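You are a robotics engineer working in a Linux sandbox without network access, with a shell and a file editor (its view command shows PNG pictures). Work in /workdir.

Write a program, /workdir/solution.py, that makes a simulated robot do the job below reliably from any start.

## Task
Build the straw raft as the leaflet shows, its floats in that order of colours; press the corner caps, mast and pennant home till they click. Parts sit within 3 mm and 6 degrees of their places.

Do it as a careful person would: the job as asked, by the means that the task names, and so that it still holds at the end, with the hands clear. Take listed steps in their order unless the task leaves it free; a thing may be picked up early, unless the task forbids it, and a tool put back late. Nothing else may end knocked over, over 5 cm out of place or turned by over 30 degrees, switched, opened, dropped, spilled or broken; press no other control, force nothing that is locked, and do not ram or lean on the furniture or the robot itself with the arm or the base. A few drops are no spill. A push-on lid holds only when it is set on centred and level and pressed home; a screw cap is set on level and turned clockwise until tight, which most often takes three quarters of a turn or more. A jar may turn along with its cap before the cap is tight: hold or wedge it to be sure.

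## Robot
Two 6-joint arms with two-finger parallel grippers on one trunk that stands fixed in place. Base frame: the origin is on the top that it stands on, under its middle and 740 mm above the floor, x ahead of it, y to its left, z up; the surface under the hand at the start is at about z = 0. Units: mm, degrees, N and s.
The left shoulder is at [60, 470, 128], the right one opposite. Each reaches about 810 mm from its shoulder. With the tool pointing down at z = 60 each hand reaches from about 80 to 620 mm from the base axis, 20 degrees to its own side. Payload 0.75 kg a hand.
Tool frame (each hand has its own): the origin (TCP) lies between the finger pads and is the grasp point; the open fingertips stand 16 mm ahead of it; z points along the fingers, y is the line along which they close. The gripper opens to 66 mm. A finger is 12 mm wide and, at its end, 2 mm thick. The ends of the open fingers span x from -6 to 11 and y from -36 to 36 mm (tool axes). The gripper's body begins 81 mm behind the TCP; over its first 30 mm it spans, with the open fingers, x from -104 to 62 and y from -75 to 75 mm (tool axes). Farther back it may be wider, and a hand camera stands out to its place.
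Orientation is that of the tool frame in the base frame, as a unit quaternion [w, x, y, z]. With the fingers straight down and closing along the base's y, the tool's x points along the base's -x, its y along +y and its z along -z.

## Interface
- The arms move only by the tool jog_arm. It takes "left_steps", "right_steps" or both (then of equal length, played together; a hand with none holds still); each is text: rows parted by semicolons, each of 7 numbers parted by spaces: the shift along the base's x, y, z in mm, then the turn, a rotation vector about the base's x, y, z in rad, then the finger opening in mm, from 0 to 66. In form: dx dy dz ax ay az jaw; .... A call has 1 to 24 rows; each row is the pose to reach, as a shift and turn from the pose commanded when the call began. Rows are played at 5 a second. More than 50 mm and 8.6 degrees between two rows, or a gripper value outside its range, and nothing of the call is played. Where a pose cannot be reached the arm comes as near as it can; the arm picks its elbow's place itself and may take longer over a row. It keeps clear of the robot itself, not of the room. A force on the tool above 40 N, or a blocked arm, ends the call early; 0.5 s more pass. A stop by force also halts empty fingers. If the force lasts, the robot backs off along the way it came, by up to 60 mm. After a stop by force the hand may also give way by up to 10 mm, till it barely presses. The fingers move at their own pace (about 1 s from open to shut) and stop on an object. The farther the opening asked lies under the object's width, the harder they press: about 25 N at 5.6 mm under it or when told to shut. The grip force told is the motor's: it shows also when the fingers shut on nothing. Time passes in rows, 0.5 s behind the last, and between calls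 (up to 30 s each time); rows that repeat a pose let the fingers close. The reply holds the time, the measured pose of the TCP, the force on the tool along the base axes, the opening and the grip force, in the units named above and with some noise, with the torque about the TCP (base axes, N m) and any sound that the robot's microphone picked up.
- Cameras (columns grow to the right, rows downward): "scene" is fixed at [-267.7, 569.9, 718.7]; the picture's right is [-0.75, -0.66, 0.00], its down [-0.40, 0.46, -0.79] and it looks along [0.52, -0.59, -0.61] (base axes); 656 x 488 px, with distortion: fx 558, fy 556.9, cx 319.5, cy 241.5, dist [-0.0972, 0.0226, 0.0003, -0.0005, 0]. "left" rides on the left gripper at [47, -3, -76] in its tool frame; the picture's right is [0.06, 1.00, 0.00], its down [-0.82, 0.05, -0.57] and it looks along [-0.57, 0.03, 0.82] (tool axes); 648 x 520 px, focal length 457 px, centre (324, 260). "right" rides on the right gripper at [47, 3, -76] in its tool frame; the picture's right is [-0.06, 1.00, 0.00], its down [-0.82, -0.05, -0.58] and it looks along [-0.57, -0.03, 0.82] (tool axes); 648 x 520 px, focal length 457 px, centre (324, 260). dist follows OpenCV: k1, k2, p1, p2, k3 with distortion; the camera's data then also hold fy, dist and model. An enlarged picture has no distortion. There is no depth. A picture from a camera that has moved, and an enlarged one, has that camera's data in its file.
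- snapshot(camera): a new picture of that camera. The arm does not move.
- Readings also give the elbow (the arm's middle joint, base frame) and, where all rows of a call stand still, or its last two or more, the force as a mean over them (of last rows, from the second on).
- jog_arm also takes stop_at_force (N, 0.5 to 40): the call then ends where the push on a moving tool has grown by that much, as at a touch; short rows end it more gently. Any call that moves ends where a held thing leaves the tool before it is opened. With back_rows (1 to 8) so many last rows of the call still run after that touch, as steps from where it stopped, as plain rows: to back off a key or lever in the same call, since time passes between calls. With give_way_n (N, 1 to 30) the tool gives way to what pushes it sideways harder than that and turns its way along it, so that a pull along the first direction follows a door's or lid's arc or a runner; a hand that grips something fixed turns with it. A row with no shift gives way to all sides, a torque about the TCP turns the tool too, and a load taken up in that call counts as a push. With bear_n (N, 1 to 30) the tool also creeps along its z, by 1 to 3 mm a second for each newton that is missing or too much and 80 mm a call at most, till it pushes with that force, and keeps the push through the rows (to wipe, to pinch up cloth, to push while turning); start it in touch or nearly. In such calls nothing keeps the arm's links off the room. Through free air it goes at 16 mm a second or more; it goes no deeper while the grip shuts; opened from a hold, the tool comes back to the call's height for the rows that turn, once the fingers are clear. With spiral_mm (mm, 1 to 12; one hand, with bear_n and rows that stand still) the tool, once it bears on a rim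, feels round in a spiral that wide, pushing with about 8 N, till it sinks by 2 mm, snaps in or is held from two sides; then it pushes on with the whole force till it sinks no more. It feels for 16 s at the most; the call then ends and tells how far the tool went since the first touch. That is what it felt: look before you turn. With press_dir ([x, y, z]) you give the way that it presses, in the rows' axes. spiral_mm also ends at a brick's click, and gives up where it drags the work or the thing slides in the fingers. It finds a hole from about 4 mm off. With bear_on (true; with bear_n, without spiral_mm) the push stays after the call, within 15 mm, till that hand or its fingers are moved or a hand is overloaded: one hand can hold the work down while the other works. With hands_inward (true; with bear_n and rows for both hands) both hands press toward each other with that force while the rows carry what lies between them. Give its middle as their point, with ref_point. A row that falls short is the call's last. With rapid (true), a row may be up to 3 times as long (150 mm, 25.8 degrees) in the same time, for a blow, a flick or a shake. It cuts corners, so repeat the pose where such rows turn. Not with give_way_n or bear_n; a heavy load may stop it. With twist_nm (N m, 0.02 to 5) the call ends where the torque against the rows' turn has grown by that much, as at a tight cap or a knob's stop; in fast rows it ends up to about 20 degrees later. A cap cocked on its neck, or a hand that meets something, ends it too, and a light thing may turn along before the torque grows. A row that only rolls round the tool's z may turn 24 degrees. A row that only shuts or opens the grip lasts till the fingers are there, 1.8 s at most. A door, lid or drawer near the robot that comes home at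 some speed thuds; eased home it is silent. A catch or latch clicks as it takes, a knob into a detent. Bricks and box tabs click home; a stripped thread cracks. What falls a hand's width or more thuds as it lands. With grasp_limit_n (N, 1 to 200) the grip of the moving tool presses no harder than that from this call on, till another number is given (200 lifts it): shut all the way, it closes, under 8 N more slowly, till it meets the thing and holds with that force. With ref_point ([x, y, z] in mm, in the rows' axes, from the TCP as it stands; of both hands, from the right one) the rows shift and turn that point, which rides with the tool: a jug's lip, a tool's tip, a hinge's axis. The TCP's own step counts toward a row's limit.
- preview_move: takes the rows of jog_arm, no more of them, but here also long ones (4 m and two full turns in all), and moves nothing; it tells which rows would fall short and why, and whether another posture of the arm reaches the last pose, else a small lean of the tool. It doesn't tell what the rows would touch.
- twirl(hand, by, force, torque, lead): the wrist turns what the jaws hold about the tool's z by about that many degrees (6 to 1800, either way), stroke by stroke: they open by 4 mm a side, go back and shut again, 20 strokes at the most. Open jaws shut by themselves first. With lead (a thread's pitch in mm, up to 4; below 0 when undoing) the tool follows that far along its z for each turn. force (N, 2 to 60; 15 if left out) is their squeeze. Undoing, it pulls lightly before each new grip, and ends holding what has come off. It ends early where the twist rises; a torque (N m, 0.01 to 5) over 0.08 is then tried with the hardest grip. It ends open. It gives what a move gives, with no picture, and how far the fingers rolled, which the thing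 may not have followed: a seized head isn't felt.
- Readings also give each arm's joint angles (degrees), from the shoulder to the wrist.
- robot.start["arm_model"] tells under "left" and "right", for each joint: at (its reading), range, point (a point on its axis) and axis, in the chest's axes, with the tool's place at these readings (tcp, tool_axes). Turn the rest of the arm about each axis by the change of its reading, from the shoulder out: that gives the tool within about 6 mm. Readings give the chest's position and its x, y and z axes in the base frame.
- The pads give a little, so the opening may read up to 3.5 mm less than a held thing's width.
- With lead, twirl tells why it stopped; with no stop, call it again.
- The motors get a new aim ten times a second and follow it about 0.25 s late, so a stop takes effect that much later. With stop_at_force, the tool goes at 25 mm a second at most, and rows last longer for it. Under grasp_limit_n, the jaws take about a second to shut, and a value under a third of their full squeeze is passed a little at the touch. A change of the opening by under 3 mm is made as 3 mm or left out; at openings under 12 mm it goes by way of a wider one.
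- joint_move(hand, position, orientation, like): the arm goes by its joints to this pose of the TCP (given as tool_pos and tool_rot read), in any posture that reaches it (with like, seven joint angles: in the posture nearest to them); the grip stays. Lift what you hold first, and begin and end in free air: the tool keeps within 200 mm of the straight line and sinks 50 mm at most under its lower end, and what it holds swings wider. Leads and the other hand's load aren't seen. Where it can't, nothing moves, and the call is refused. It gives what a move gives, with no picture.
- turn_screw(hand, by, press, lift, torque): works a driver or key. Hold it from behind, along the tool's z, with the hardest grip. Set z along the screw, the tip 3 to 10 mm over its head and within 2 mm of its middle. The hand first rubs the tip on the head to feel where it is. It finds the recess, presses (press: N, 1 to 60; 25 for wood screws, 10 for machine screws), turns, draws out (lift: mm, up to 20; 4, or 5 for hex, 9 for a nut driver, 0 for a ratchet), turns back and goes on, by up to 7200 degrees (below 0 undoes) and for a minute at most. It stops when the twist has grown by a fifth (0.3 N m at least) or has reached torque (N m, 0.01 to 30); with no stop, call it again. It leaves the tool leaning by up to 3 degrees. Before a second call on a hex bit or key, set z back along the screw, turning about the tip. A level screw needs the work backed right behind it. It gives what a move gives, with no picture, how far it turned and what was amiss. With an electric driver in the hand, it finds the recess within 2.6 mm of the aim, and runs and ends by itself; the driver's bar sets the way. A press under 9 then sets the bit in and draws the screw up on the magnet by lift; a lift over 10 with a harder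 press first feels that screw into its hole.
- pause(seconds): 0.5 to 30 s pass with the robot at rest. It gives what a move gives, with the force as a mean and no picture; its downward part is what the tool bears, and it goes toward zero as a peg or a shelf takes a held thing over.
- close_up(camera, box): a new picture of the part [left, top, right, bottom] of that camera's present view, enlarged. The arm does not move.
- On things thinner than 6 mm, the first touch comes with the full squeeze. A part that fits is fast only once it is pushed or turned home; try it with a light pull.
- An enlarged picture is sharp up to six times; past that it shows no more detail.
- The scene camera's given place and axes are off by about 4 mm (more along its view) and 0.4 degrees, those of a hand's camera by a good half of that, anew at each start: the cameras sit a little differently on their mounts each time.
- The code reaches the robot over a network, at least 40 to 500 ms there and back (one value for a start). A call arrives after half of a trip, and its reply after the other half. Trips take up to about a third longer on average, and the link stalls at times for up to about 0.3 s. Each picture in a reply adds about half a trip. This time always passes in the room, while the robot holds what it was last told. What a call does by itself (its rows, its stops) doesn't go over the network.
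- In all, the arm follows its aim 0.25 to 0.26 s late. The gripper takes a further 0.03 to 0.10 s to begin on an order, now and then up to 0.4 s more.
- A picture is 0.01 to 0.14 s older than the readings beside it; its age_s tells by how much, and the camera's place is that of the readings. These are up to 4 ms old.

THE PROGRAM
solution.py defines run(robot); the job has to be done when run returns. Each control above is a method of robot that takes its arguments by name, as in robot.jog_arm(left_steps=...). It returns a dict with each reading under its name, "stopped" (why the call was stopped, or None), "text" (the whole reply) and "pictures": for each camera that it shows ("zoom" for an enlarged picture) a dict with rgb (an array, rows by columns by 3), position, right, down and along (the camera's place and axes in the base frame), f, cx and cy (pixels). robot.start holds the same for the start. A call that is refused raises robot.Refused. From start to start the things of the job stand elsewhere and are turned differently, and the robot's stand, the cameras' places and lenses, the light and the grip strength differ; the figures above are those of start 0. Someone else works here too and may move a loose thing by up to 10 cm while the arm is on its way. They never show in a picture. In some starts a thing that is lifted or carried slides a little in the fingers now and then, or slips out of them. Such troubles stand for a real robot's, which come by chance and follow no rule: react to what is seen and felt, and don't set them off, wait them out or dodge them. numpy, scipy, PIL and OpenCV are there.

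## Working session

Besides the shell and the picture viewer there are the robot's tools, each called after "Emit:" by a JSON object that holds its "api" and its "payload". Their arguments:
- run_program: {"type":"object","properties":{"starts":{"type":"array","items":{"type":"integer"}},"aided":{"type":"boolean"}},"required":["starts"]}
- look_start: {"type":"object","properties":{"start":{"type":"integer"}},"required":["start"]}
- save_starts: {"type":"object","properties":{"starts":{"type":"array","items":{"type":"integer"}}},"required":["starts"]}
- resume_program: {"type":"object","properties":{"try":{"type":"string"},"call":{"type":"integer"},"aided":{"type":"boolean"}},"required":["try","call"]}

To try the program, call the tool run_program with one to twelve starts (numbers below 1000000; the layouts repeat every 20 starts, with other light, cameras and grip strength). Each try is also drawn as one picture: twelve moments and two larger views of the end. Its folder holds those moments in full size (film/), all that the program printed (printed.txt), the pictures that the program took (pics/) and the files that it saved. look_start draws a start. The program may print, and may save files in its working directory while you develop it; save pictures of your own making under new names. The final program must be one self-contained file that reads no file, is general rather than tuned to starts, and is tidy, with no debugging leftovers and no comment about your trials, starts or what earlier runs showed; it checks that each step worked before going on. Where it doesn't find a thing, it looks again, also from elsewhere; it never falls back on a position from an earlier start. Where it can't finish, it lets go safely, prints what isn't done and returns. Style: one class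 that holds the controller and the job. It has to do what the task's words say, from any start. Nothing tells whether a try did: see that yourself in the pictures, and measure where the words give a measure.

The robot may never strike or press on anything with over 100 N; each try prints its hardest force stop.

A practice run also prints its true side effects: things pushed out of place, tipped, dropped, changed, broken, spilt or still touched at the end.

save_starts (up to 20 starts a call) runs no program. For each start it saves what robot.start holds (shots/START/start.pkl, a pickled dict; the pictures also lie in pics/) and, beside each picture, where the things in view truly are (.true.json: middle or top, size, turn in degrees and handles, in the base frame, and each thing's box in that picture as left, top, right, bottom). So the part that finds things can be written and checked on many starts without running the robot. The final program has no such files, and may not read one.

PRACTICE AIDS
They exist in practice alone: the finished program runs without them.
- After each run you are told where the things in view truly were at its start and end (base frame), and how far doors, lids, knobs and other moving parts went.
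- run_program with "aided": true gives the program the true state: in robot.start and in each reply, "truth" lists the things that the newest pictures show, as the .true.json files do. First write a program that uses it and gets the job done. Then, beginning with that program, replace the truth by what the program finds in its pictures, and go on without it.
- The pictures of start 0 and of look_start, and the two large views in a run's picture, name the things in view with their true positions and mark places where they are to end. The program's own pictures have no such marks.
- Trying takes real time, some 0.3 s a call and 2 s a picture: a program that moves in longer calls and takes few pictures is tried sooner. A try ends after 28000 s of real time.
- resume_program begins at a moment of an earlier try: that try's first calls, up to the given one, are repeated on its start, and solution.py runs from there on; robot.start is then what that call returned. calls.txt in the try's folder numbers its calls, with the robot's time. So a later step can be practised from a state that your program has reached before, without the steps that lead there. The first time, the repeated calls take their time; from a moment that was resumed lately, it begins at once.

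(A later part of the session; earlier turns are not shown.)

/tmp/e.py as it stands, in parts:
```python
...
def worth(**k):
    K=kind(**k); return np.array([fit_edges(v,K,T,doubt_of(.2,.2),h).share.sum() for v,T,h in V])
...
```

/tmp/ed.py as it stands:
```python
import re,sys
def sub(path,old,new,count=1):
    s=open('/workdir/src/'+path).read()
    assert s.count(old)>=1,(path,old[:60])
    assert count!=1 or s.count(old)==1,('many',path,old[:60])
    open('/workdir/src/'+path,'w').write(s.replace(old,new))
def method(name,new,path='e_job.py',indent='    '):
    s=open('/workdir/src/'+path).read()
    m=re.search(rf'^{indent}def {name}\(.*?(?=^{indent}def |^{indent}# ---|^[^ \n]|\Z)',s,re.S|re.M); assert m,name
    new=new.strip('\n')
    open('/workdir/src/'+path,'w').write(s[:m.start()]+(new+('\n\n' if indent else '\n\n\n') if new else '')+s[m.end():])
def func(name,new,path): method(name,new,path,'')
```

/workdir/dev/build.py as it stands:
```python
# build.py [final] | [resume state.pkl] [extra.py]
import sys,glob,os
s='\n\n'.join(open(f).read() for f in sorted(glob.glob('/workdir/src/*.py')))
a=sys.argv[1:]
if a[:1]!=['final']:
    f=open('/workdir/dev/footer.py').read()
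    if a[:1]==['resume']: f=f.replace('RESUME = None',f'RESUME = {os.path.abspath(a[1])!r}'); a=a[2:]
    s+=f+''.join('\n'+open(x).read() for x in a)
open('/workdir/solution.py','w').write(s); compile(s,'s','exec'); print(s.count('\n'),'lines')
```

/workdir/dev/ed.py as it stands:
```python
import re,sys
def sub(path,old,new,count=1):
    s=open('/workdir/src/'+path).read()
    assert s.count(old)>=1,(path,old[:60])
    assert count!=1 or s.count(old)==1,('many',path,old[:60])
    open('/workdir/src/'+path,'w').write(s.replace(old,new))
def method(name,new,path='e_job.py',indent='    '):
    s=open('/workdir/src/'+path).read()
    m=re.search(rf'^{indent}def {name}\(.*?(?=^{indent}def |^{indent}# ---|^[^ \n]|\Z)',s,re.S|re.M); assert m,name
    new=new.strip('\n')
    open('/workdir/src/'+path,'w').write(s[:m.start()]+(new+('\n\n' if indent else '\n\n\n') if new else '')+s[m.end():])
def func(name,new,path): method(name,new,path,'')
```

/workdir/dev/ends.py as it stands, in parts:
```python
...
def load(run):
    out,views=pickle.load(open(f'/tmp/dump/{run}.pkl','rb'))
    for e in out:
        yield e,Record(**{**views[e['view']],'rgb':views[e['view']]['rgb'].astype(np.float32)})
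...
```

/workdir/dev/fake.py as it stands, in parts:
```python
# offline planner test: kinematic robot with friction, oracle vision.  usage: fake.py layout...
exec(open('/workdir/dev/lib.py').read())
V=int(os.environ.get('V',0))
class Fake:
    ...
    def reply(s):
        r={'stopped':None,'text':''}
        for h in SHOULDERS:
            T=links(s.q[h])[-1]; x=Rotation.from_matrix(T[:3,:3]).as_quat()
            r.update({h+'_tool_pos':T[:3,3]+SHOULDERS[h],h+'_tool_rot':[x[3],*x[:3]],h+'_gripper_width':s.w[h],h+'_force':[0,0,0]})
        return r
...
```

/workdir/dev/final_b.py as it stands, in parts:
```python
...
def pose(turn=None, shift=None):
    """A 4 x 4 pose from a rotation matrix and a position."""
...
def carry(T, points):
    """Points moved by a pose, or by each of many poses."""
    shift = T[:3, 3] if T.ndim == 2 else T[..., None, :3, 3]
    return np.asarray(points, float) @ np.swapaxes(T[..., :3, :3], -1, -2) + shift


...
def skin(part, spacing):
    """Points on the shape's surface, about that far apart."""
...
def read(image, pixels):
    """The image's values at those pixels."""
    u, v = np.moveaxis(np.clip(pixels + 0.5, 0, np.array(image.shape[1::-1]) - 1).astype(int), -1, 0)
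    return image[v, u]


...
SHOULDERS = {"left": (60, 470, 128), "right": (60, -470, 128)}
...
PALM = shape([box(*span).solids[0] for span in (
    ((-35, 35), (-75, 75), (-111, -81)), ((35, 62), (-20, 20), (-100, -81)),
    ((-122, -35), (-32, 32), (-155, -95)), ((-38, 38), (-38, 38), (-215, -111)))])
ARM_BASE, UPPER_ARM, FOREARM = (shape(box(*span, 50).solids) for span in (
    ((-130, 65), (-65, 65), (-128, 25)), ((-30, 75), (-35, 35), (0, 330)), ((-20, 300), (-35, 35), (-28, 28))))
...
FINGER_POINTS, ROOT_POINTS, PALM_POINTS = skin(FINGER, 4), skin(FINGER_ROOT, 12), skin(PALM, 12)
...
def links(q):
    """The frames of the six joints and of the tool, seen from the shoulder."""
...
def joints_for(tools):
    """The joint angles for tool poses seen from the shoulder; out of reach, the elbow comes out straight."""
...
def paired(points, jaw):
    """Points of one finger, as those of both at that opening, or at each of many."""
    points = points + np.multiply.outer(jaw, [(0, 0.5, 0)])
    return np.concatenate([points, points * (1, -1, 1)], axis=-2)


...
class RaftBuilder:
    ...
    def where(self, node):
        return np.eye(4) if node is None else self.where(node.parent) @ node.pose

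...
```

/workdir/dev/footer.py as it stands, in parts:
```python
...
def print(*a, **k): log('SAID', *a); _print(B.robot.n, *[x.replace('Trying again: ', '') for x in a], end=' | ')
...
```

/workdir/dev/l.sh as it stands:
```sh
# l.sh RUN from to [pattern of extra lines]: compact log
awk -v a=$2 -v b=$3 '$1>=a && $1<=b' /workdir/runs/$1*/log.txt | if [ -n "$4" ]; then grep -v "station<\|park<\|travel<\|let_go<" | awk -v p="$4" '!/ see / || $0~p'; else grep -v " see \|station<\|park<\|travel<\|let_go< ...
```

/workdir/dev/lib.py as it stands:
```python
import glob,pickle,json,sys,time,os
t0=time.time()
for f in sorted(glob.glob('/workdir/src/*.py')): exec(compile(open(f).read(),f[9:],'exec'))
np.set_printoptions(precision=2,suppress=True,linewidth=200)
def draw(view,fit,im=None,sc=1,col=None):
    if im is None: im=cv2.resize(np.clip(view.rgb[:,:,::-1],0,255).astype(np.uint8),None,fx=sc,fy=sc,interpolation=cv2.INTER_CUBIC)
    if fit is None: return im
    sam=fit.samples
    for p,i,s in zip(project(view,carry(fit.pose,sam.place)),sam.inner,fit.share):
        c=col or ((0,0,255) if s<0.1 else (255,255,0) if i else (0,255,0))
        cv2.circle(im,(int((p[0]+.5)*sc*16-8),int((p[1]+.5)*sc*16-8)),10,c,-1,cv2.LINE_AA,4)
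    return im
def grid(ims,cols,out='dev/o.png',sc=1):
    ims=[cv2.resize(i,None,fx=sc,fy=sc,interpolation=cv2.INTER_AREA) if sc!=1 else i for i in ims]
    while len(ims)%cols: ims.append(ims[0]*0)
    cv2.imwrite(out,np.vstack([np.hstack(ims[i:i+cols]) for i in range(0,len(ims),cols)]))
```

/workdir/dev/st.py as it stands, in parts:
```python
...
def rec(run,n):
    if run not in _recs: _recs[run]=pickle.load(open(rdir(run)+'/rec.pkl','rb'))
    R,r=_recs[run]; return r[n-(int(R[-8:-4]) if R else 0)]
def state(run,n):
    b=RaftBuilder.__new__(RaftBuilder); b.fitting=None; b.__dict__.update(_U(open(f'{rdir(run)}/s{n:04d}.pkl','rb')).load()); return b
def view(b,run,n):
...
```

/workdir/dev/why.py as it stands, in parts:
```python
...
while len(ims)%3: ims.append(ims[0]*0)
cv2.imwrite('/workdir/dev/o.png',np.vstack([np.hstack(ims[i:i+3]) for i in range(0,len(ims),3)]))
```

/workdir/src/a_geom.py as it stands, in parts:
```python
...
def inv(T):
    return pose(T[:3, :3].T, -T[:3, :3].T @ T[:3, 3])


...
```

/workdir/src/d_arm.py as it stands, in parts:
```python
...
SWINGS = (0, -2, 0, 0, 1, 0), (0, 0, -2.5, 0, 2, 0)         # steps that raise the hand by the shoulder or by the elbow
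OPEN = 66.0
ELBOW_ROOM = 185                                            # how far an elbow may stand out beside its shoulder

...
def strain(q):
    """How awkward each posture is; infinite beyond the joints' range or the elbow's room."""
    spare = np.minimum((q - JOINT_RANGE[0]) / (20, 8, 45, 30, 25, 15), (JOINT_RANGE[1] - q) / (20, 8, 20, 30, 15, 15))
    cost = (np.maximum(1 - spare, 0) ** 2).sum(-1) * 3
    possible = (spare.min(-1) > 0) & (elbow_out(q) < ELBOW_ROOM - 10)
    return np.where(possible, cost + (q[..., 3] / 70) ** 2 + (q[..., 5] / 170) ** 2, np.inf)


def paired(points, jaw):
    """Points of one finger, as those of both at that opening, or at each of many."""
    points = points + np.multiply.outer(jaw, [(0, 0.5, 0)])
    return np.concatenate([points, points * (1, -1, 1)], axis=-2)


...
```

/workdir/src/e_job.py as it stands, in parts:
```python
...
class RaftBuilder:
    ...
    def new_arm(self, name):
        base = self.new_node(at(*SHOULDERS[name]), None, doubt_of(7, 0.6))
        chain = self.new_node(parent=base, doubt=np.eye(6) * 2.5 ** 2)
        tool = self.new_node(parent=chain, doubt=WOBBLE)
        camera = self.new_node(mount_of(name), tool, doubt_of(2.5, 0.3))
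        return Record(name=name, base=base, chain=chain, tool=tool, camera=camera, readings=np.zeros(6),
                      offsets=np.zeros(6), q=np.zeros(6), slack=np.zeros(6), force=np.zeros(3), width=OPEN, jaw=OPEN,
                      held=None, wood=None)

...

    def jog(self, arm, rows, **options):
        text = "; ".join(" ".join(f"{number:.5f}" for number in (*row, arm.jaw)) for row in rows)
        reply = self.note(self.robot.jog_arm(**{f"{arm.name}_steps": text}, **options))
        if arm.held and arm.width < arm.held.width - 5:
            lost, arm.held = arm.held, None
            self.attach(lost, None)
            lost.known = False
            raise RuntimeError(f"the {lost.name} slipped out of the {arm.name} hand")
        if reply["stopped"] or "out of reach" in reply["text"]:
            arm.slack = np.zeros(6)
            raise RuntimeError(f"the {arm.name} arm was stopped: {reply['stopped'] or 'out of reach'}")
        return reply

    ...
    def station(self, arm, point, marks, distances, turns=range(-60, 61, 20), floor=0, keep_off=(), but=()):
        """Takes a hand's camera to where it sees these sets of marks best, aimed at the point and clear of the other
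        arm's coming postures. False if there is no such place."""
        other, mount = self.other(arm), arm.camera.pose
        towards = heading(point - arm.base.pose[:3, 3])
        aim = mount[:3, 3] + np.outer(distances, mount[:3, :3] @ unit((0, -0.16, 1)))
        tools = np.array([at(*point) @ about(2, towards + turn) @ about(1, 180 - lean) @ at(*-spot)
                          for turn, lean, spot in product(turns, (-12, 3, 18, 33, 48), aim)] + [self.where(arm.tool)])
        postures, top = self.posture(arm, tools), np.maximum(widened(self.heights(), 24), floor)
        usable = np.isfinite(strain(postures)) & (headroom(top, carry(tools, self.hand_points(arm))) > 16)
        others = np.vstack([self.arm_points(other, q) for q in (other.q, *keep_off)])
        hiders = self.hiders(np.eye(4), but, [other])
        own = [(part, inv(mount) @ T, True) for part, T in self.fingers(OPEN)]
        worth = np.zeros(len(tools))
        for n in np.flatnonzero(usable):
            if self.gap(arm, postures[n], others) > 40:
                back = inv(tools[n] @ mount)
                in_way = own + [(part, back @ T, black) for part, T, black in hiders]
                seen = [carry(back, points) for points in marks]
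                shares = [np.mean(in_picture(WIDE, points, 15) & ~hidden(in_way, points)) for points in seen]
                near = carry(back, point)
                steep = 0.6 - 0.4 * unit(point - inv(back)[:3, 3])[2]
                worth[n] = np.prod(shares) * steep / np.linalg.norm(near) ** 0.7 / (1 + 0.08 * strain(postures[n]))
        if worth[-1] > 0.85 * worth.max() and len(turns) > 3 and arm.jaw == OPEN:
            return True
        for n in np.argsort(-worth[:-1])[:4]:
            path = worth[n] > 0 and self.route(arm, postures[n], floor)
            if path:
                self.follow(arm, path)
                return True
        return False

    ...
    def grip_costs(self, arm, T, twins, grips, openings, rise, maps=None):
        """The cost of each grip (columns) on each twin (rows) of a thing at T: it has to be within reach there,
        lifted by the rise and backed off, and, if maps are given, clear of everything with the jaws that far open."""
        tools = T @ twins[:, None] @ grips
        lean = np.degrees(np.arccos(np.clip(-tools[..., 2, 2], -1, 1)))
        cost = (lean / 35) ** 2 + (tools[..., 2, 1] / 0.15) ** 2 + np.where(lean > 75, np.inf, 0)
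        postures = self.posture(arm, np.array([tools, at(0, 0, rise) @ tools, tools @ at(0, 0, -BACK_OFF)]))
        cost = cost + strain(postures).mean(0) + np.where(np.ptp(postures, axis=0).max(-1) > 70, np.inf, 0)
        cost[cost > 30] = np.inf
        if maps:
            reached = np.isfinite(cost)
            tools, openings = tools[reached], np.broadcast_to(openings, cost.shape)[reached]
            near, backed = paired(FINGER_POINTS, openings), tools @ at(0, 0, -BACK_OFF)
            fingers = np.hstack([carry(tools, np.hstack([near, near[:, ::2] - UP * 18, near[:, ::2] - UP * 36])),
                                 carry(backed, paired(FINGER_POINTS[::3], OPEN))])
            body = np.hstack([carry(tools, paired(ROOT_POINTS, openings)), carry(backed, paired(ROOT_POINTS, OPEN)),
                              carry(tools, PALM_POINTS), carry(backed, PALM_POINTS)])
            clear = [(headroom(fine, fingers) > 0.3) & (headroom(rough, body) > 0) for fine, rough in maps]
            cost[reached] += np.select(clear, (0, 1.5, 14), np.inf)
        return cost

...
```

Emit:
{"api": "resume_program", "payload": {"try": "031_start135", "call": 362}}

```text
start 135: the program ran to its end; ended at 440 s after 500 calls; force stops 0; side effects: none; picture: runs/034_start135/film.png
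truly, at the start (base frame, mm): red float middle [295.0, 250.0, 23.0], turned -90.0 degrees; yellow float middle [381.0, 250.0, 23.0], turned -90.0 degrees; blue float middle [252.0, 250.0, 23.0], turned -90.0 degrees; blue float middle [424.0, 250.0, 23.0], turned -90.0 degrees; yellow float middle [467.0, 250.0, 23.0], turned -90.0 degrees; red float middle [338.0, 250.0, 23.0], turned -90.0 degrees; green clamp bar middle [200.0, -334.0, 17.0], turned 87.0 degrees; green clamp bar middle [339.0, -168.0, 27.0], turned -66.0 degrees; brown deck middle [385.0, -268.0, 28.0], turned 0.0 degrees; orange life ring middle [135.0, -141.0, 6.0], turned 84.0 degrees; striped sail middle [435.0, -330.0, 54.0], turned 0.0 degrees; black corner cap middle [212.0, -25.0, 9.0], turned -73.0 degrees; black corner cap middle [203.0, 80.0, 9.0], turned 64.0 degrees; black corner cap middle [178.0, 248.0, 9.0], turned 24.0 degrees; black corner cap middle [201.0, -279.0, 9.0], turned -102.0 degrees; purple mast middle [340.0, -335.0, 84.0], turned -90.0 degrees
truly, at the end (base frame, mm): red float middle [315.0, 0.0, 23.0], turned -90.0 degrees; yellow float middle [341.0, 0.0, 23.0], turned -90.0 degrees; blue float middle [367.0, 0.0, 23.0], turned -90.0 degrees; blue float middle [393.0, 1.0, 23.0], turned -90.0 degrees; yellow float middle [419.0, 1.0, 23.0], turned -90.0 degrees; red float middle [445.0, 2.0, 23.0], turned -90.0 degrees; green clamp bar middle [102.0, -314.0, 10.0], turned 82.0 degrees; green clamp bar middle [380.0, 91.0, 40.0], turned -90.0 degrees; brown deck middle [385.0, -268.0, 28.0], turned 0.0 degrees; orange life ring middle [135.0, -141.0, 6.0], turned 84.0 degrees; striped sail middle [435.0, -330.0, 54.0], turned 0.0 degrees; black corner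 cap middle [212.0, -25.0, 9.0], turned -73.0 degrees; black corner cap middle [203.0, 80.0, 9.0], turned 64.0 degrees; black corner cap middle [178.0, 248.0, 9.0], turned 24.0 degrees; black corner cap middle [201.0, -279.0, 9.0], turned -102.0 degrees; purple mast middle [340.0, -335.0, 84.0], turned -90.0 degrees
['left_tool_pos: [420.2, 218.0, 200.5]', 'left_joint angles: [27.4, 15.5, 0.0, 76.3, 16.7, 88.6, -83.8]', 'right_tool_pos: [84.7, -313.9, 66.7]', 'right_joint angles: [106.2, -23.8, 0.0, 149.5, -21.6, 66.3, -60.5]', "right hand out of reach, approached as far as the arm can: row 1 (row 1: the arm would meet the robot's body; short by 7.0 mm and 0.0 degrees)"]
```

```bash
cd /workdir && cp dev/final_b.py solution.py && cat > /tmp/f.py <<'E'
exec(open('/workdir/dev/lib.py').read())
import re,collections
D=pickle.load(open('/workdir/runs/034_start135/probe.pkl','rb'))
c=collections.Counter(re.sub(r'[-\d.]+','#',t)[:230] for q,t in D)
for k,v in c.most_common(9): print(v,k.replace('\n',' / '))
E
python3 /tmp/f.py
```

```text
246 every row is in reach
115 right hand would fall short: row # (row #: the arm would meet the robot's body; short by # mm and # degrees; another posture of the arm reaches the last pose)
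73 right hand would fall short: row # (row #: the arm would meet the robot's body; short by # mm and # degrees; no clear posture reaches the last pose from here)
49 right hand would fall short: row # (row #: the arm would meet the robot's body; short by # mm and # degrees; no clear posture reaches the last pose from here; it does with the tool turned by [#, #, #] degrees about the base axes)
17 right hand would fall short: row # (row #: joint # at its end (# is at the shoulder); short by # mm and # degrees; another posture of the arm reaches the last pose)
```

```bash
cd /workdir && cat > /tmp/f.py <<'E'
exec(open('/workdir/dev/lib.py').read())
import re,cv2
D=pickle.load(open('/workdir/runs/034_start135/probe.pkl','rb'))
Q=np.array([q for q,t in D]); lab=np.array([0 if 'every' in t else 2 if 'no clear' in t else 1 for q,t in D])
short=np.array([float((re.findall(r'short by ([\d.]+) mm',t) or [0])[0]) for q,t in D])
T=links(Q)[-1]
hand=np.vstack([paired(np.vstack([FINGER_POINTS[::4], ROOT_POINTS]),30),PALM_POINTS])
P=carry(T,hand); rad=np.hypot(P[...,0],P[...,1])
low=np.where(P[...,2]<25,rad,999).min(1); allr=rad.min(1)
up=skin(UPPER_ARM,12); gapu=np.array([cdist(carry(links(q)[1],up),p).min() for q,p in zip(Q,P)])
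tcp=np.hypot(T[:,0,3],T[:,1,3])
im=np.full((700,1400,3),255,np.uint8); col=[(0,160,0),(200,200,200),(0,0,255)]
for i in np.argsort(lab!=1):
    cv2.circle(im,(int(low[i]*3),int(gapu[i]*3)),3,col[lab[i]],-1); cv2.circle(im,(int(700+(tcp[i]-80)*3),int((Q[i,2]-110)*10)),3,col[lab[i]],-1)
for x in range(0,230,20): cv2.putText(im,str(x),(x*3,690),0,.4,0); cv2.putText(im,str(x),(0,x*3+4),0,.4,0); cv2.putText(im,str(80+x),(700+x*3,690),0,.4,0)
for y in range(110,180,10): cv2.putText(im,str(y),(680,(y-110)*10+4),0,.4,0)
cv2.imwrite('/workdir/dev/o.png',cv2.resize(im,None,fx=.8,fy=.8,interpolation=cv2.INTER_AREA))
q=np.array([106.3,-23.8,149.5+11.3,-21.6,66.3,-60.5]); T0=pose(Rotation.from_quat([0.981,-0.022,0.19,0.029]).as_matrix(),np.array([84.7,-313.9,66.7])-SHOULDERS['right']); print(joints_for(T0))
p=carry(T0,hand); r=np.hypot(p[:,0],p[:,1]); print(np.where(p[:,2]<25,r,999).min(), cdist(carry(links(joints_for(T0))[1],up),p).min())
E
python3 /tmp/f.py
```

```text
[106.35 -24.12 149.66 -21.68  66.27 -60.21]
86.34877949769319 13.17026515382932
```

View /workdir/dev/o.png

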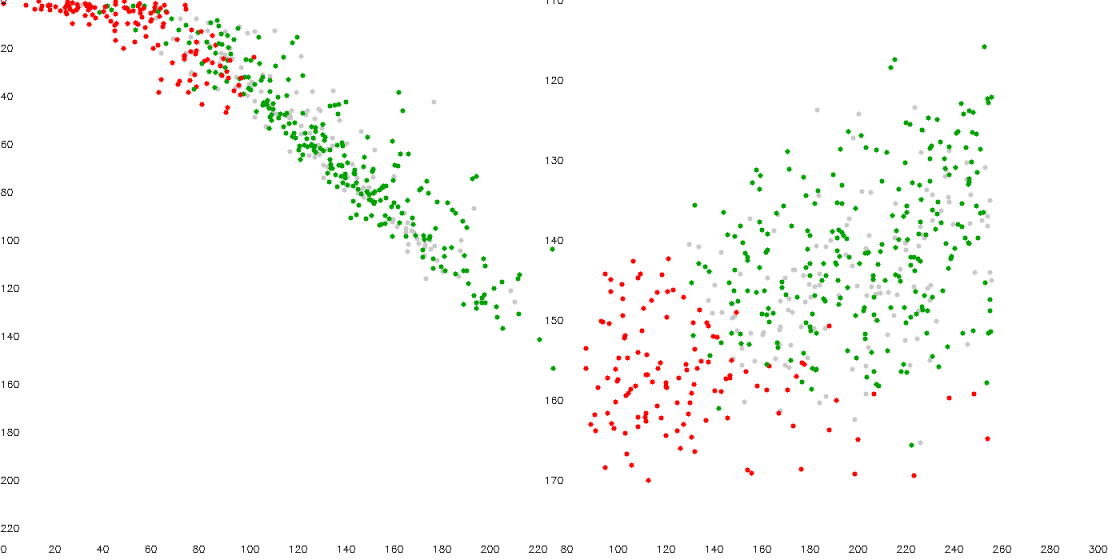

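```bash
cd /workdir && cat >> /tmp/f.py <<'E'
G=np.array(list(product(range(-120,81,20),range(-80,81,20),range(-240,21,20))),float); G=G[G[:,1]>=0]
left=lab==2; good=lab==0
def dist(P,zt): return np.sqrt(P[...,0]**2+P[...,1]**2+np.maximum(P[...,2]-zt,0)**2)
F={zt:np.minimum(dist(carry(T,G),zt),dist(carry(T,G*(1,-1,1)),zt)) for zt in (-100,-60,-20,0,30,80)}
for it in range(4):
    best=max(((((f[left]<f[good].min(0)).sum(0)).max(),zt,((f[left]<f[good].min(0)).sum(0)).argmax()) for zt,f in F.items()))
    n,zt,i=best; th=F[zt][good,i].min(); print(n,'of',left.sum(),zt,G[i],th); left&=~(F[zt][:,i]<th)
print(Q[left],short[left])
pts=np.array([(0,0,15),(0,0,-60),(0,0,-120),(0,0,-200)],float)
for k in range(4):
    d=dist(carry(T,pts),0)[:,k]; print(pts[k],np.sort(d[good])[:4])
f=(dist(carry(T,pts),0)-[0,0,0,0])
print(np.sort(f[lab==2][:,1])[-12:], dist(carry(T0,pts),0))
E
python3 /tmp/f.py
```

```text
[106.35 -24.12 149.66 -21.68  66.27 -60.21]
86.34877949769319 13.17026515382932
90 of 122 -100 [  0.   0. -20.] 148.24011360926482
19 of 32 -60 [ -20.   40. -180.] 171.20669947231625
6 of 13 -20 [-40.  80. -60.] 83.2105526360996
2 of 7 80 [  20.    0. -180.] 111.7979912789855
[[  55.43  -29.18  157.27   -1.17   49.47  -60.01]
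 [  40.19   -4.14  150.74  -44.92   64.71  -27.31]
 [  41.07  -22.84  150.73  -18.27   67.1   -30.83]
 [  15.05  -19.63  155.51   13.47   40.61   78.7 ]
 [ -10.32  -10.79  155.33   42.04   55.16 -134.63]] [ 29. 192. 113. 129. 112.]
[ 0.  0. 15.] [127.06 129.85 132.19 134.06]
[  0.   0. -60.] [124.63 137.12 138.57 149.84]
[   0.    0. -120.] [121.83 147.13 152.01 155.09]
[   0.    0. -200.] [134.51 158.5  170.55 172.69]
[167.34 170.04 171.88 176.2  176.99 177.13 184.54 187.71 189.77 210.   216.93 219.02] [158.05 160.03 172.49 215.48]
```

```bash
cd /workdir && sed -i '/^G=np.array/,$d' /tmp/f.py && cat >> /tmp/f.py <<'E'
C=np.vstack([s.corners for s in PALM.solids])
def near(T,pts): P=carry(T,pts); return np.hypot(P[...,0],P[...,1]).min(-1)
ax=np.array([(0,0,-20),(0,0,-180.)])
for name,v,v0 in (('palm',near(T,C),near(T0,C)),('axis',near(T,ax),near(T0,ax)),('both',np.minimum(near(T,C)+65,near(T,ax)),min(near(T0,C)+65,near(T0,ax)))):
    print(name,round(v0),*[f'{lo}:{((v>=lo)&(v<lo+10)&(lab==2)).sum()}/{((v>=lo)&(v<lo+10)&(lab!=1)).sum()}' for lo in range(40,230,10)])
E
python3 /tmp/f.py
```

```text
[106.35 -24.12 149.66 -21.68  66.27 -60.21]
86.34877949769319 13.17026515382932
palm 88 40:15/18 50:12/14 60:18/21 70:9/17 80:11/24 90:9/30 100:8/22 110:0/16 120:1/21 130:0/31 140:0/29 150:0/23 160:0/17 170:0/14 180:0/9 190:0/7 200:0/9 210:0/3 220:0/2
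axis 158 40:0/0 50:2/2 60:0/0 70:0/0 80:6/6 90:14/14 100:19/19 110:22/23 120:18/21 130:16/20 140:13/17 150:8/27 160:2/28 170:1/27 180:1/21 190:0/24 200:0/25 210:0/19 220:0/18
both 153 40:0/0 50:2/2 60:0/0 70:3/3 80:14/14 90:17/17 100:17/19 110:20/23 120:20/25 130:14/20 140:8/19 150:5/32 160:1/17 170:1/30 180:0/18 190:0/24 200:0/24 210:0/20 220:0/21
```

```bash
cd /workdir && cat > /tmp/g.py <<'E'
exec(open('/workdir/dev/st.py').read())
np.set_printoptions(precision=0,suppress=True,linewidth=200)
print([(j['range']) for j in rec('032_start102',0)[2]['arm_model']['right']['joints']] if 'joints' in rec('032_start102',0)[2]['arm_model']['right'] else str(rec('032_start102',0)[2]['arm_model']['right'])[:900])
import subprocess
for line in subprocess.getoutput("cd /workdir/runs; grep 'joint 5 at' 0[23]*/log.txt | grep '!!'").split('\n'):
    run,n=line.split('/')[0],int(line.split(':')[1].split()[0])
    m=n-1
    while 'right_tool_pos' not in rec(run,m)[2]: m-=1
    p=rec(run,m)[2]; name,k,r=rec(run,n); w,*x=p['right_tool_rot']; R=Rotation.from_quat([*x,w]); P=np.array(p['right_tool_pos'])-SHOULDERS['right']
    rows=np.array([[float(v) for v in s.split()] for s in k['right_steps'].split(';')])
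    Q=np.array([joints_for(pose((Rotation.from_rotvec(a[3:6])*R).as_matrix(),P+a[:3])) for a in rows])
    print(run,n,p['right_joint angles'],r['right_joint angles']); print(Q[[0,8,14,17,18,19,-1]].T[3:5])
E
python3 /tmp/g.py
```

```text
{'at': [52.13, 18.62, 0.0, 57.77, -0.02, 104.49, 51.87], 'range': [[-175.0, 175.0], [-104.0, 70.0], [0.0, 0.0], [2.0, 178.0], [-175.0, 175.0], [-105.0, 126.0], [-175.0, 175.0]], 'point': [[60.0, -470.0, -48.0], [60.0, -470.0, 0.0], [60.0, -470.0, 0.0], [153.5, -349.8, 265.3], [272.8, -196.4, 312.3], [332.4, -119.6, 335.9], [331.5, -120.9, 231.1]], 'axis': [[0.0, 0.0, 1.0], [-0.7894, 0.6139, 0.0], [0.0, 0.0, 0.0], [-0.7894, 0.6139, 0.0], [0.5966, 0.7673, 0.2352], [-0.7894, 0.6139, -0.0003], [-0.0093, -0.0124, -0.9999]], 'slides': [False, False, False, False, False, False, False], 'tcp': [330.7, -122.1, 136.1], 'tool_axes': [[-1.0, -0.0036, 0.0085], [-0.0038, 0.9999, -0.0124], [-0.0085, -0.0124, -0.9999]]}
025_start62 665 [63.4, 27.1, 0.0, 74.6, -1.0, 68.7, 1.9] [32.7, 55.7, 0.0, 26.4, 18.3, 125.7, -138.9]
[[ -0.   7.  12.  15.  16.  16.  15.]
 [ 72.  93. 109. 117. 119. 119. 114.]]
027_start218 703 [17.9, 43.7, 0.0, 57.2, 43.3, 86.6, -104.7] [79.5, 5.3, 0.0, 61.5, -2.3, 125.6, 2.9]
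[[ 43.  35.  16.   6.   3.   0.  -3.]
 [ 88. 107. 116. 120. 122. 123. 125.]]
032_start102 635 [64.3, 28.0, 0.0, 73.0, -1.7, 69.2, 2.7] [32.3, 55.6, 0.0, 26.7, 18.2, 125.9, -138.5]
[[ -1.   6.  12.  15.  16.  16.  15.]
 [ 72.  94. 109. 117. 120. 120. 114.]]
```

```bash
cd /workdir && python3 - <<'E'
exec(open('dev/ed.py').read())
sub('e_job.py','''                      held=None, wood=None)''','''                      held=None, wood=None, refusals=[])''')
sub('e_job.py','''            arm.slack = np.zeros(6)
            raise''','''            arm.slack = np.zeros(6)
            arm.refusals += [] if reply["stopped"] else [arm.q]
            raise''')
sub('e_job.py','''    def jog(self, arm, rows, **options):''','''    def awkward(self, arm, postures):
        """The strain of these postures, and more of it near those from which the arm was not let go on."""
        return strain(postures) + sum(15 * np.exp(-(((postures - q) / ALIKE) ** 2).sum(-1)) for q in arm.refusals)

    def jog(self, arm, rows, **options):''')
sub('e_job.py','''        cost = cost + strain(postures).mean(0) + np.where(np.ptp(postures, axis=0).max(-1) > 70, np.inf, 0)
''','''        cost += self.awkward(arm, postures).mean(0) + np.where(np.ptp(postures, axis=0).max(-1) > 70, np.inf, 0)
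        cost += crowding(inv(arm.base.pose) @ tools)
''')
sub('e_job.py','''                worth[n] = np.prod(shares) * steep / np.linalg.norm(near) ** 0.7 / (1 + 0.08 * strain(postures[n]))
''','''                worth[n] = np.prod(shares) * steep / np.linalg.norm(near) ** 0.7 / (1 + 0.08 * strains[n])
''')
sub('e_job.py','''        usable = np.isfinite(strain(postures)) & (headroom''','''        strains = self.awkward(arm, postures)
        usable = np.isfinite(strains) & (headroom''')
sub('d_arm.py','''def paired(points, jaw):''','''def crowding(tools):
    """A cost for tool poses, seen from the shoulder, that bring the hand near the arm's own base."""
    nearest = np.linalg.norm(carry(tools, [(0, 0, -20), (0, 0, -180)])[..., :2], axis=-1).min(-1)
    return (np.maximum(185 - nearest, 0) / 9) ** 2


def paired(points, jaw):''')
sub('d_arm.py','''OPEN = 66.0
''','''ALIKE = np.array([14, 14, 14, 35, 28, 55])                  # how far the joints may differ in like postures
OPEN = 66.0
''')
E
grep -n "def carry" -A6 src/a_geom.py; sed -n '/def advance/,$p' dev/footer.py | cut -c1-220; grep ADVANCE runs/032_start135/log.txt | sed -n 6,10p; grep "grasp<" runs/032_start135/log.txt | sed -n 7,8p
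```

```text
30:def carry(T, points):
31-    """Points moved by a pose, or by each of many poses."""
32-    shift = T[:3, 3] if T.ndim == 2 else T[..., None, :3, 3]
33-    return np.asarray(points, float) @ np.swapaxes(T[..., :3, :3], -1, -2) + shift
34-
35-
36-def step(v):
    def advance(s, seats):
        s.save(); log('ADVANCE', seats[0].name); return super().advance(seats)
def traced(name):
    inner = getattr(Dev, name)
    def f(s, *a, **k):
        n0 = s.robot.n; DEPTH[0] += 1
        try: r = inner(s, *a, **k); return r
        except RuntimeError as e: r = f'ERR {e}'; raise
        except BaseException: r = 'CRASH'; raise
        finally:
            DEPTH[0] -= 1; arm = a[1].arm if name == 'grasp' else a[0] if a and any(a[0] is x for x in s.arms) else None
            extra = f' tcp{s.where(arm.tool)[:3, 3].round().astype(int)} lean{angle(s.where(arm.tool)[:3, 2], -UP):.0f} w{arm.width:.1f} f{arm.force.round().astype(int)}' if arm else ''
            if name == 'discover':
                if r is True: T = s.where(a[1]); log(f'FOUND {a[1].name} {carry(T, a[1].kind.centre)} x{T[:3, 0]} z{T[:3, 2]}')
            else: log(f'{name}<{n0}', *([arm.name, a[0].name, f'k{[k is a[1].knack for k in KNACKS].index(True)}'] if name == 'grasp' else [short(x) for x in a[:2] if short(x)]), ('-> ' + str(r)) if isinstance(r, (str, b
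    setattr(Dev, name, f)
for _n in 'discover park station travel grasp turn_true let_go insert push_home set_down calibrate'.split(): traced(_n)
RESUME = None
SAID = []; _print = print
def print(*a, **k): log('SAID', *a); _print(B.robot.n, *[x.replace('Trying again: ', '') for x in a], end=' | ')
def run(robot):
    global B
    B = Dev(Tap(robot))
    if RESUME:
        with open(RESUME, 'rb') as f: B.__dict__.update(_U(f).load())
        B.robot.n = int(RESUME[-8:-4]); Dev.calibrate = Dev.align_camera = lambda s, a: None; B.note(robot.start)
        for t in B.things: vars(t).update({'clicked': False, 'pushed': 0, 'tries': 0, 'width': 0, **vars(t)})
    try: B.run()
    finally:
        flush_views()
        if LIVE: pickle.dump((RESUME, B.robot.rec), open('rec.pkl', 'wb'))
        _print('cpu', round(time.process_time()))
270   307 ADVANCE red float
312   346 ADVANCE bar
372   405 ADVANCE bar
419   447 ADVANCE cap
469   498 ADVANCE cap
328   366 grasp<312 right bar k0   tcp[ 342 -167   43] lean28 w6.6 f[-6 -6  3]
386   420 grasp<372 right bar k0   tcp[ 207 -333   25] lean4 w16.8 f[1 0 6]
```

```bash
cd /workdir && python3 - <<'E'
s=open('dev/footer.py').read()
s=s.replace("        for t in B.things: vars(t)","        for a in B.arms: vars(a).setdefault('refusals', [])\n        for t in B.things: vars(t)")
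open('dev/footer.py','w').write(s)
s=open('dev/st.py').read()
s=s.replace(".load()); return b",".load()); [vars(a).setdefault('refusals',[]) for a in b.arms]; return b")
open('dev/st.py','w').write(s)
E
python3 dev/build.py resume runs/032_start135/s0372.pkl
```

```text
2072 lines
```

Emit:
{"api": "resume_program", "payload": {"try": "031_start135", "call": 351}}

```text
start 135: the program ran to its end; ended at 963 s after 577 calls; force stops 0; side effects: none; picture: runs/035_start135/film.png
truly, at the start (base frame, mm): red float middle [295.0, 250.0, 23.0], turned -90.0 degrees; yellow float middle [381.0, 250.0, 23.0], turned -90.0 degrees; blue float middle [252.0, 250.0, 23.0], turned -90.0 degrees; blue float middle [424.0, 250.0, 23.0], turned -90.0 degrees; yellow float middle [467.0, 250.0, 23.0], turned -90.0 degrees; red float middle [338.0, 250.0, 23.0], turned -90.0 degrees; green clamp bar middle [200.0, -334.0, 17.0], turned 87.0 degrees; green clamp bar middle [339.0, -168.0, 27.0], turned -66.0 degrees; brown deck middle [385.0, -268.0, 28.0], turned 0.0 degrees; orange life ring middle [135.0, -141.0, 6.0], turned 84.0 degrees; striped sail middle [435.0, -330.0, 54.0], turned 0.0 degrees; black corner cap middle [212.0, -25.0, 9.0], turned -73.0 degrees; black corner cap middle [203.0, 80.0, 9.0], turned 64.0 degrees; black corner cap middle [178.0, 248.0, 9.0], turned 24.0 degrees; black corner cap middle [201.0, -279.0, 9.0], turned -102.0 degrees; purple mast middle [340.0, -335.0, 84.0], turned -90.0 degrees
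truly, at the end (base frame, mm): red float middle [315.0, 0.0, 23.0], turned -90.0 degrees; yellow float middle [341.0, -1.0, 23.0], turned -90.0 degrees; blue float middle [367.0, -1.0, 23.0], turned -90.0 degrees; blue float middle [393.0, 1.0, 23.0], turned -90.0 degrees; yellow float middle [419.0, 0.0, 23.0], turned -90.0 degrees; red float middle [445.0, 0.0, 23.0], turned -90.0 degrees; green clamp bar middle [379.0, -92.0, 40.0], turned -90.0 degrees; green clamp bar middle [380.0, 90.0, 40.0], turned -90.0 degrees; brown deck middle [379.0, -1.0, 49.0], turned -90.0 degrees; orange life ring middle [378.0, 43.0, 49.0], turned 104.0 degrees; striped sail middle [378.0, -27.0, 125.0], turned 92.0 degrees; black corner cap middle [467.0, -92.0, 47.0], turned -56.0 degrees; black corner cap middle [467.0, 90.0, 47.0], turned 90.0 degrees; black corner cap middle [293.0, 91.0, 47.0], turned 26.0 degrees; black corner cap middle [293.0, -91.0, 47.0], turned -89.0 degrees; purple mast middle [379.0, -26.0, 119.0], turned -73.0 degrees
374 the bar is no longer where it was. | 787 the mast was not gripped. | 947 The parts measure up to 1.5 mm and 2.4 degrees from their places. | 949 The raft is built. | cpu 27
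```

```bash
cd /workdir && W=230 bash dev/l.sh 035_start135 765 806; grep -E "grasp<.* bar" runs/035_start135/log.txt; grep -h -B2 "grasp<.*mast" runs/0{26,29,32}*/log.txt | grep -E "ease|grasp" | cut -c1-210 | sed 's/  */ /g' | head -24
```

```text
765 ease 2: 8/0.6 5/0.7 2/0.7
770 misfit ring [ 0.5 -0.1 0.1] 0.2
770 insert<719 left ring tcp[373 66 116] lean20 w65.9 f[ 2 -2 2]
770 ADVANCE mast
772 ends mast 0.66+0.00 0.49+0.00
783 ease 0: 64/1.6 41/1.9 28/1.1 20/0.2 16/0.4 14/0.7 11/0.4 9/0.4 6/0.8 4/0.7 2/1.3 -2/2.1
787 grasp<770 right mast k0 -> ERR the mast was not gripped tcp[ 328 -366 111] lean35 w65.9 f[ 1 0 -6]
787 SAID Trying again: the mast was not gripped.
787 ADVANCE mast
789 ends mast 0.64+0.00 0.43+0.00
799 ease 0: 51/1.5s1.0 35/1.4 26/0.5 19/0.5 15/0.5 12/0.3 10/0.7 8/0.4 5/0.8 2/0.5 -0/0.8
800 grasp<787 right mast k0 tcp[ 341 -336 64] lean36 w6.6 f[ 3 -1 2]
374   386 grasp<372 right bar k0 -> ERR the bar is no longer where it was  tcp[ 205 -334   79] lean4 w65.9 f[2 1 5]
394   412 grasp<380 right bar k0   tcp[ 126 -316   17] lean21 w16.8 f[1 1 6]
719 758 ease 0: 66/5.2s1.1 43/1.4 30/0.2 22/0.7 16/0.8 14/0.2 11/1.0 9/0.5 6/0.9 3/0.6 1/1.2 -2/2.2
720 760 grasp<706 right mast k0 tcp[ 350 -327 63] lean34 w6.5 f[-2 0 4]
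839 922 ease 0: 64/6.3s1.4 41/2.4 36/0.3 27/1.2 21/1.0 15/1.8 13/2.1 11/2.8 8/2.2 8/0.6 4/0.7 2/0.4 0/0.7
840 923 grasp<824 right mast k0 tcp[ 330 -328 66] lean34 w6.5 f[-4 -2 2]
755 823 ease 0: 57/4.7s1.1 38/0.4 28/0.9 21/0.7 17/0.6 14/0.3 12/0.4 8/0.8 7/0.2 4/0.2 2/0.7 -0/0.8
756 825 grasp<742 right mast k0 tcp[ 327 -332 60] lean35 w6.7 f[0 2 6]
746 807 ease 0: 57/6.3s0.7 39/0.3 28/1.2 21/0.8 17/0.5 13/0.7 11/0.3 8/0.9 5/0.1 3/0.7 1/0.7 -2/0.7
747 809 grasp<733 right mast k0 tcp[ 231 -326 60] lean35 w6.5 f[-2 -2 5]
804 1129 ease 0: 65/7.1 42/1.3 30/0.9 23/0.5 16/0.7 13/0.9 11/2.0 8/2.3 6/1.1 4/0.2 1/0.2
805 1130 grasp<792 right mast k0 tcp[ 345 -235 66] lean34 w6.6 f[-7 -4 0]
766 852 ease 0: 65/6.8s0.9 40/1.0 30/1.1 22/0.6 17/0.6 14/0.4 11/0.4 9/0.8 6/0.2 4/0.2 1/0.4 -2/1.0
767 854 grasp<753 right mast k0 tcp[ 350 -323 60] lean36 w6.8 f[0 3 7]
725 991 ease 0: 64/6.0s1.0 41/2.0 35/0.3 25/0.6 19/0.5 15/0.6 13/0.6 11/0.5 8/0.4 6/0.3 3/0.9s0.7 0/0.7
726 993 grasp<712 right mast k0 tcp[ 228 -328 60] lean36 w6.4 f[1 4 5]
822 1037 ease 0: 62/4.9s2.2 42/0.3 29/0.3 22/0.7 17/0.3 14/1.0 11/0.7 9/0.7 6/1.3 4/1.1 1/1.6 -2/2.2
826 1043 grasp<808 right mast k0 -> ERR the mast was not gripped tcp[ 300 -322 114] lean35 w66.0 f[ 0 -1 -3]
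838 1056 ease 0: 51/4.4 35/1.3 25/0.9 18/1.1 14/1.4 12/1.6 9/2.0 6/2.7 4/0.8 2/1.2 -1/0.4
839 1058 grasp<826 right mast k0 tcp[ 330 -326 65] lean33 w6.8 f[-7 -5 1]
760 979 ease 0: 61/7.8 37/1.4 27/0.6 20/0.8 16/0.7 13/0.9 10/0.1 8/0.8 6/0.9 3/0.5 1/0.5 -2/0.7
761 980 grasp<747 right mast k0 tcp[ 336 -322 60] lean36 w6.4 f[0 1 7]
716 775 ease 0: 64/4.8s2.1 40/2.6 35/0.6 25/1.6 19/1.2 15/2.0 13/3.2 8/0.8 6/0.3 4/0.7 1/0.9 -2/0.7
717 776 grasp<702 right mast k0 tcp[ 352 -225 64] lean35 w6.9 f[-4 -3 4]
755 800 ease 0: 63/6.4s0.6 40/1.7 29/1.0 21/1.6 16/0.6 14/0.2 11/0.3 9/0.8 6/0.8 4/0.5 0/0.9
756 802 grasp<743 right mast k0 tcp[ 250 -320 62] lean36 w6.5 f[-1 1 4]
```

```bash
cd /workdir && cut -c1-220 dev/fake.py
```

```text
# offline planner test: kinematic robot with friction, oracle vision.  usage: fake.py layout...
exec(open('/workdir/dev/lib.py').read())
V=int(os.environ.get('V',0))
class Fake:
    class Refused(Exception): pass
    def __init__(s,n):
        st=pickle.load(open(f'/workdir/shots/{n}/start.pkl','rb')); s.q={};s.cmd={};s.w={};s.t=0;s.calls=0;s.pics=0
        for h in SHOULDERS:
            w,*x=st[h+'_tool_rot']; s.cmd[h]=pose(Rotation.from_quat([*x,w]).as_matrix(),np.subtract(st[h+'_tool_pos'],SHOULDERS[h])); s.q[h]=joints_for(s.cmd[h]); s.w[h]=66.
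        s.start=s.reply(); s.want=0
    def reply(s):
        r={'stopped':None,'text':''}
        for h in SHOULDERS:
            T=links(s.q[h])[-1]; x=Rotation.from_matrix(T[:3,:3]).as_quat()
            r.update({h+'_tool_pos':T[:3,3]+SHOULDERS[h],h+'_tool_rot':[x[3],*x[:3]],h+'_gripper_width':s.w[h],h+'_force':[0,0,0]})
        return r
    def jog_arm(s,left_steps=None,right_steps=None,**k):
        s.calls+=1; s.t+=.8
        for h,txt in(('left',left_steps),('right',right_steps)):
            if not txt: continue
            rows=np.array([r.split() for r in txt.split(';')],float); T0=s.cmd[h]; assert len(rows)<=24
            for r in rows:
                T=pose(Rotation.from_rotvec(r[3:6]).as_matrix()@T0[:3,:3],T0[:3,3]+r[:3]); d=steps_between(np.array([s.cmd[h],T]))[0]
                assert np.linalg.norm(d[:3])<50 and np.degrees(np.linalg.norm(d[3:]))<8.6,d
                s.cmd[h]=T; c=joints_for(T); s.q[h]=np.clip(s.q[h],c-FRICTION,c+FRICTION); s.t+=.2
                s.w[h]=r[6] if r[6] else s.want
        return s.reply()
def truth(n):
    th={}
    for c in('scene','left','right'):
        for t in json.load(open(f'/workdir/shots/{n}/pics/000_{c}.true.json'))['things']: th[(t['name'],tuple(t['centre']))]=t
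    return list(th.values())
class Test(RaftBuilder):
    def align_camera(s,arm): pass
    def calibrate(s,arm):
        if s.frame.known: return
        th=truth(s.n); m=[t for t in th if 'mast' in t['name']][0]['centre']; F=at(m[0]+40,m[1]+335,BOARD_TOP)
        s.put(s.frame,F,doubt_of(.3,.1)); s.put(s.board,F,TINY); s.put(s.leaflet,F@at(150,0,-BOARD_TOP),TINY)
        for a in s.arms:
            s.doubt[a.base.slot,a.base.slot]=doubt_of(.5,.1); s.doubt[a.chain.slot,a.chain.slot]=np.eye(6)*.15**2; s.doubt[a.camera.slot,a.camera.slot]=doubt_of(.2,.1)
        spare=[(x,y) for x in(100,140,190) for y in(-100,-20,100)]
        for p in s.parts:
            c=[t for t in th if t['name'].endswith(p.name)]; k=p.kind
            if c:
                t=c[0]; th.remove(t); R=about(2,t['yaw']); tilt=t['tilt']
                if p.name=='cap': R=R@(about(0,180) if tilt>150 else about(2,90)@LYING if tilt>60 else np.eye(4))
                if p.name=='bar': R=R@about(2,90)@about(0,tilt*(tilt>20))
                if p.name=='deck' and t['yaw']==0: R=about(2,180*(s.n%2))
                T=at(*t['centre'])@R@at(*-k.centre)
                if p.name=='pennant': T=F@at(-130,-240,0)@about(2,-90)
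            elif p.name=='pennant': T=F@at(-130,-240,0)@about(2,-90)
            else:
                while True:
                    T=at(*spare.pop(),0)
                    if s.heights()[cells(carry(T,spokes(8)*25))].max()<1: break
            s.put(p,T,doubt_of(.6,.6)); p.sure=True; p.eye=np.zeros(3)
    def search(s,w):
        for t in w: t.known=True
    def look(s,arm):
        s.robot.pics+=1; return Record(arm=arm,zoom=1.,**vars(WIDE))
    def look_closely(s,wide,point,radius):
        s.robot.pics+=1; seen=carry(inv(s.where(wide.arm.camera)),point); half=wide.size*min(max(radius*wide.f/seen[2]/wide.size[1],.1),.5)
        mid=np.clip(project(wide,seen),half,wide.size-half); z=wide.size[0]/2/half[0]
        return Record(arm=wide.arm,zoom=z,f=wide.f*z,size=wide.size,centre=(wide.centre-mid+half)*z)
    def track(s,view,thing,doubts=(TINY,),match=None):
        cam=view.arm.camera; T=s.between(cam,thing)[0]; sam=edge_samples(view,thing.kind,T,s.hiders(s.where(cam),[thing]))
        if V: print('   track',view.arm.name,thing.name,len(sam.place))
        if len(sam.place)<thing.kind.enough: return None
        r=edge_rates(view,sam,T)[1]; w,sw=edge_weights(view,sam,np.where(sam.inner,.25,.65))
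        s.loosen(thing,doubts[0]); s.absorb(cam,thing,T,(r.T*w-np.outer(r.T@sw,sw))@r); return True
    def swap_ends(s,*a): return False
    def press(s,*a): s.fitting.clicked=True
    def grasp(s,thing,move):
        s.robot.want=move.width-1; T=s.where(thing)@move.grip; arm=move.arm
        s.log+=f"\n {thing.name[:9]:9s} {arm.name[0]} lean{angle(T[:3,2],-UP):3.0f}"; s.marks=(time.process_time(),s.robot.t)
        if move.knack is not KNACKS[0] or move.width!=thing.kind.widths[0]: s.log+=f" ODD w{move.width} k{[k is move.knack for k in KNACKS].index(True)}"
        return super().grasp(thing,move)
    def set_down(s,arm,thing,place):
        s.log+=f" VIA {place[:3,3].round()} z{place[2,2]:.0f}"; super().set_down(arm,thing,place)
    def watch(s,*a,**k):
        r=super().watch(*a,**k)
        if not r: s.log+=' UNWATCHED'
        return r
    def insert(s,arm,thing,seat):
        s.cur=seat; s.said=False; super().insert(arm,thing,seat); s.log+=f" cpu{time.process_time()-s.marks[0]:.0f} t{s.robot.t-s.marks[1]:.0f}"
    def let_go(s,arm,o=None):
        t=arm.held
        if t and getattr(s,'cur',None):
            c=min(s.carriers(s.cur),key=lambda c:0); D=s.doubt_between(c,t)
            sd=max(np.sqrt(np.linalg.eigvalsh(doubt_at(D,at(*m))[:2,:2] if t.name[-5:]!='float' else doubt_at(D,at(*m))[:2,:2]).max()) for m in t.kind.mates)
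            s.log+=f" -> lean{angle(s.where(arm.tool)[:3,2],-UP):3.0f} sd{sd:.2f} q{arm.q.round().astype(int).tolist()}".replace(', ',','); cur,s.cur=s.cur,None
            super().let_go(arm,o); t.pose=at(0,0,-s.misfit(t,cur)[0][2])@t.pose; return
        super().let_go(arm,o)
_print=print; said=[]
def print(*a,**k):
    if a not in said and a[0]!='The raft is built.' and not a[0].startswith(('Not done','Stopped')): _print(*a,**k)
    said.append(a)
for n in map(int,sys.argv[1:]):
    said.clear(); t=time.time(); r=Fake(n); b=Test(r); b.n=n; b.log=''
    try: b.run(); os.environ.get('P') and pickle.dump({k:v for k,v in b.__dict__.items() if k!='robot'},open(f'/tmp/b{n}.pkl','wb'))
    finally: print(f'== {n}: cpu {time.time()-t:.0f} robot {r.t:.0f} calls {r.calls} pics {r.pics}',b.log if os.environ.get('L') else '; '.join(l.strip().split(' ->')[0] for l in b.log.split('\n') if 'VIA' in l or 'ODD' 
```

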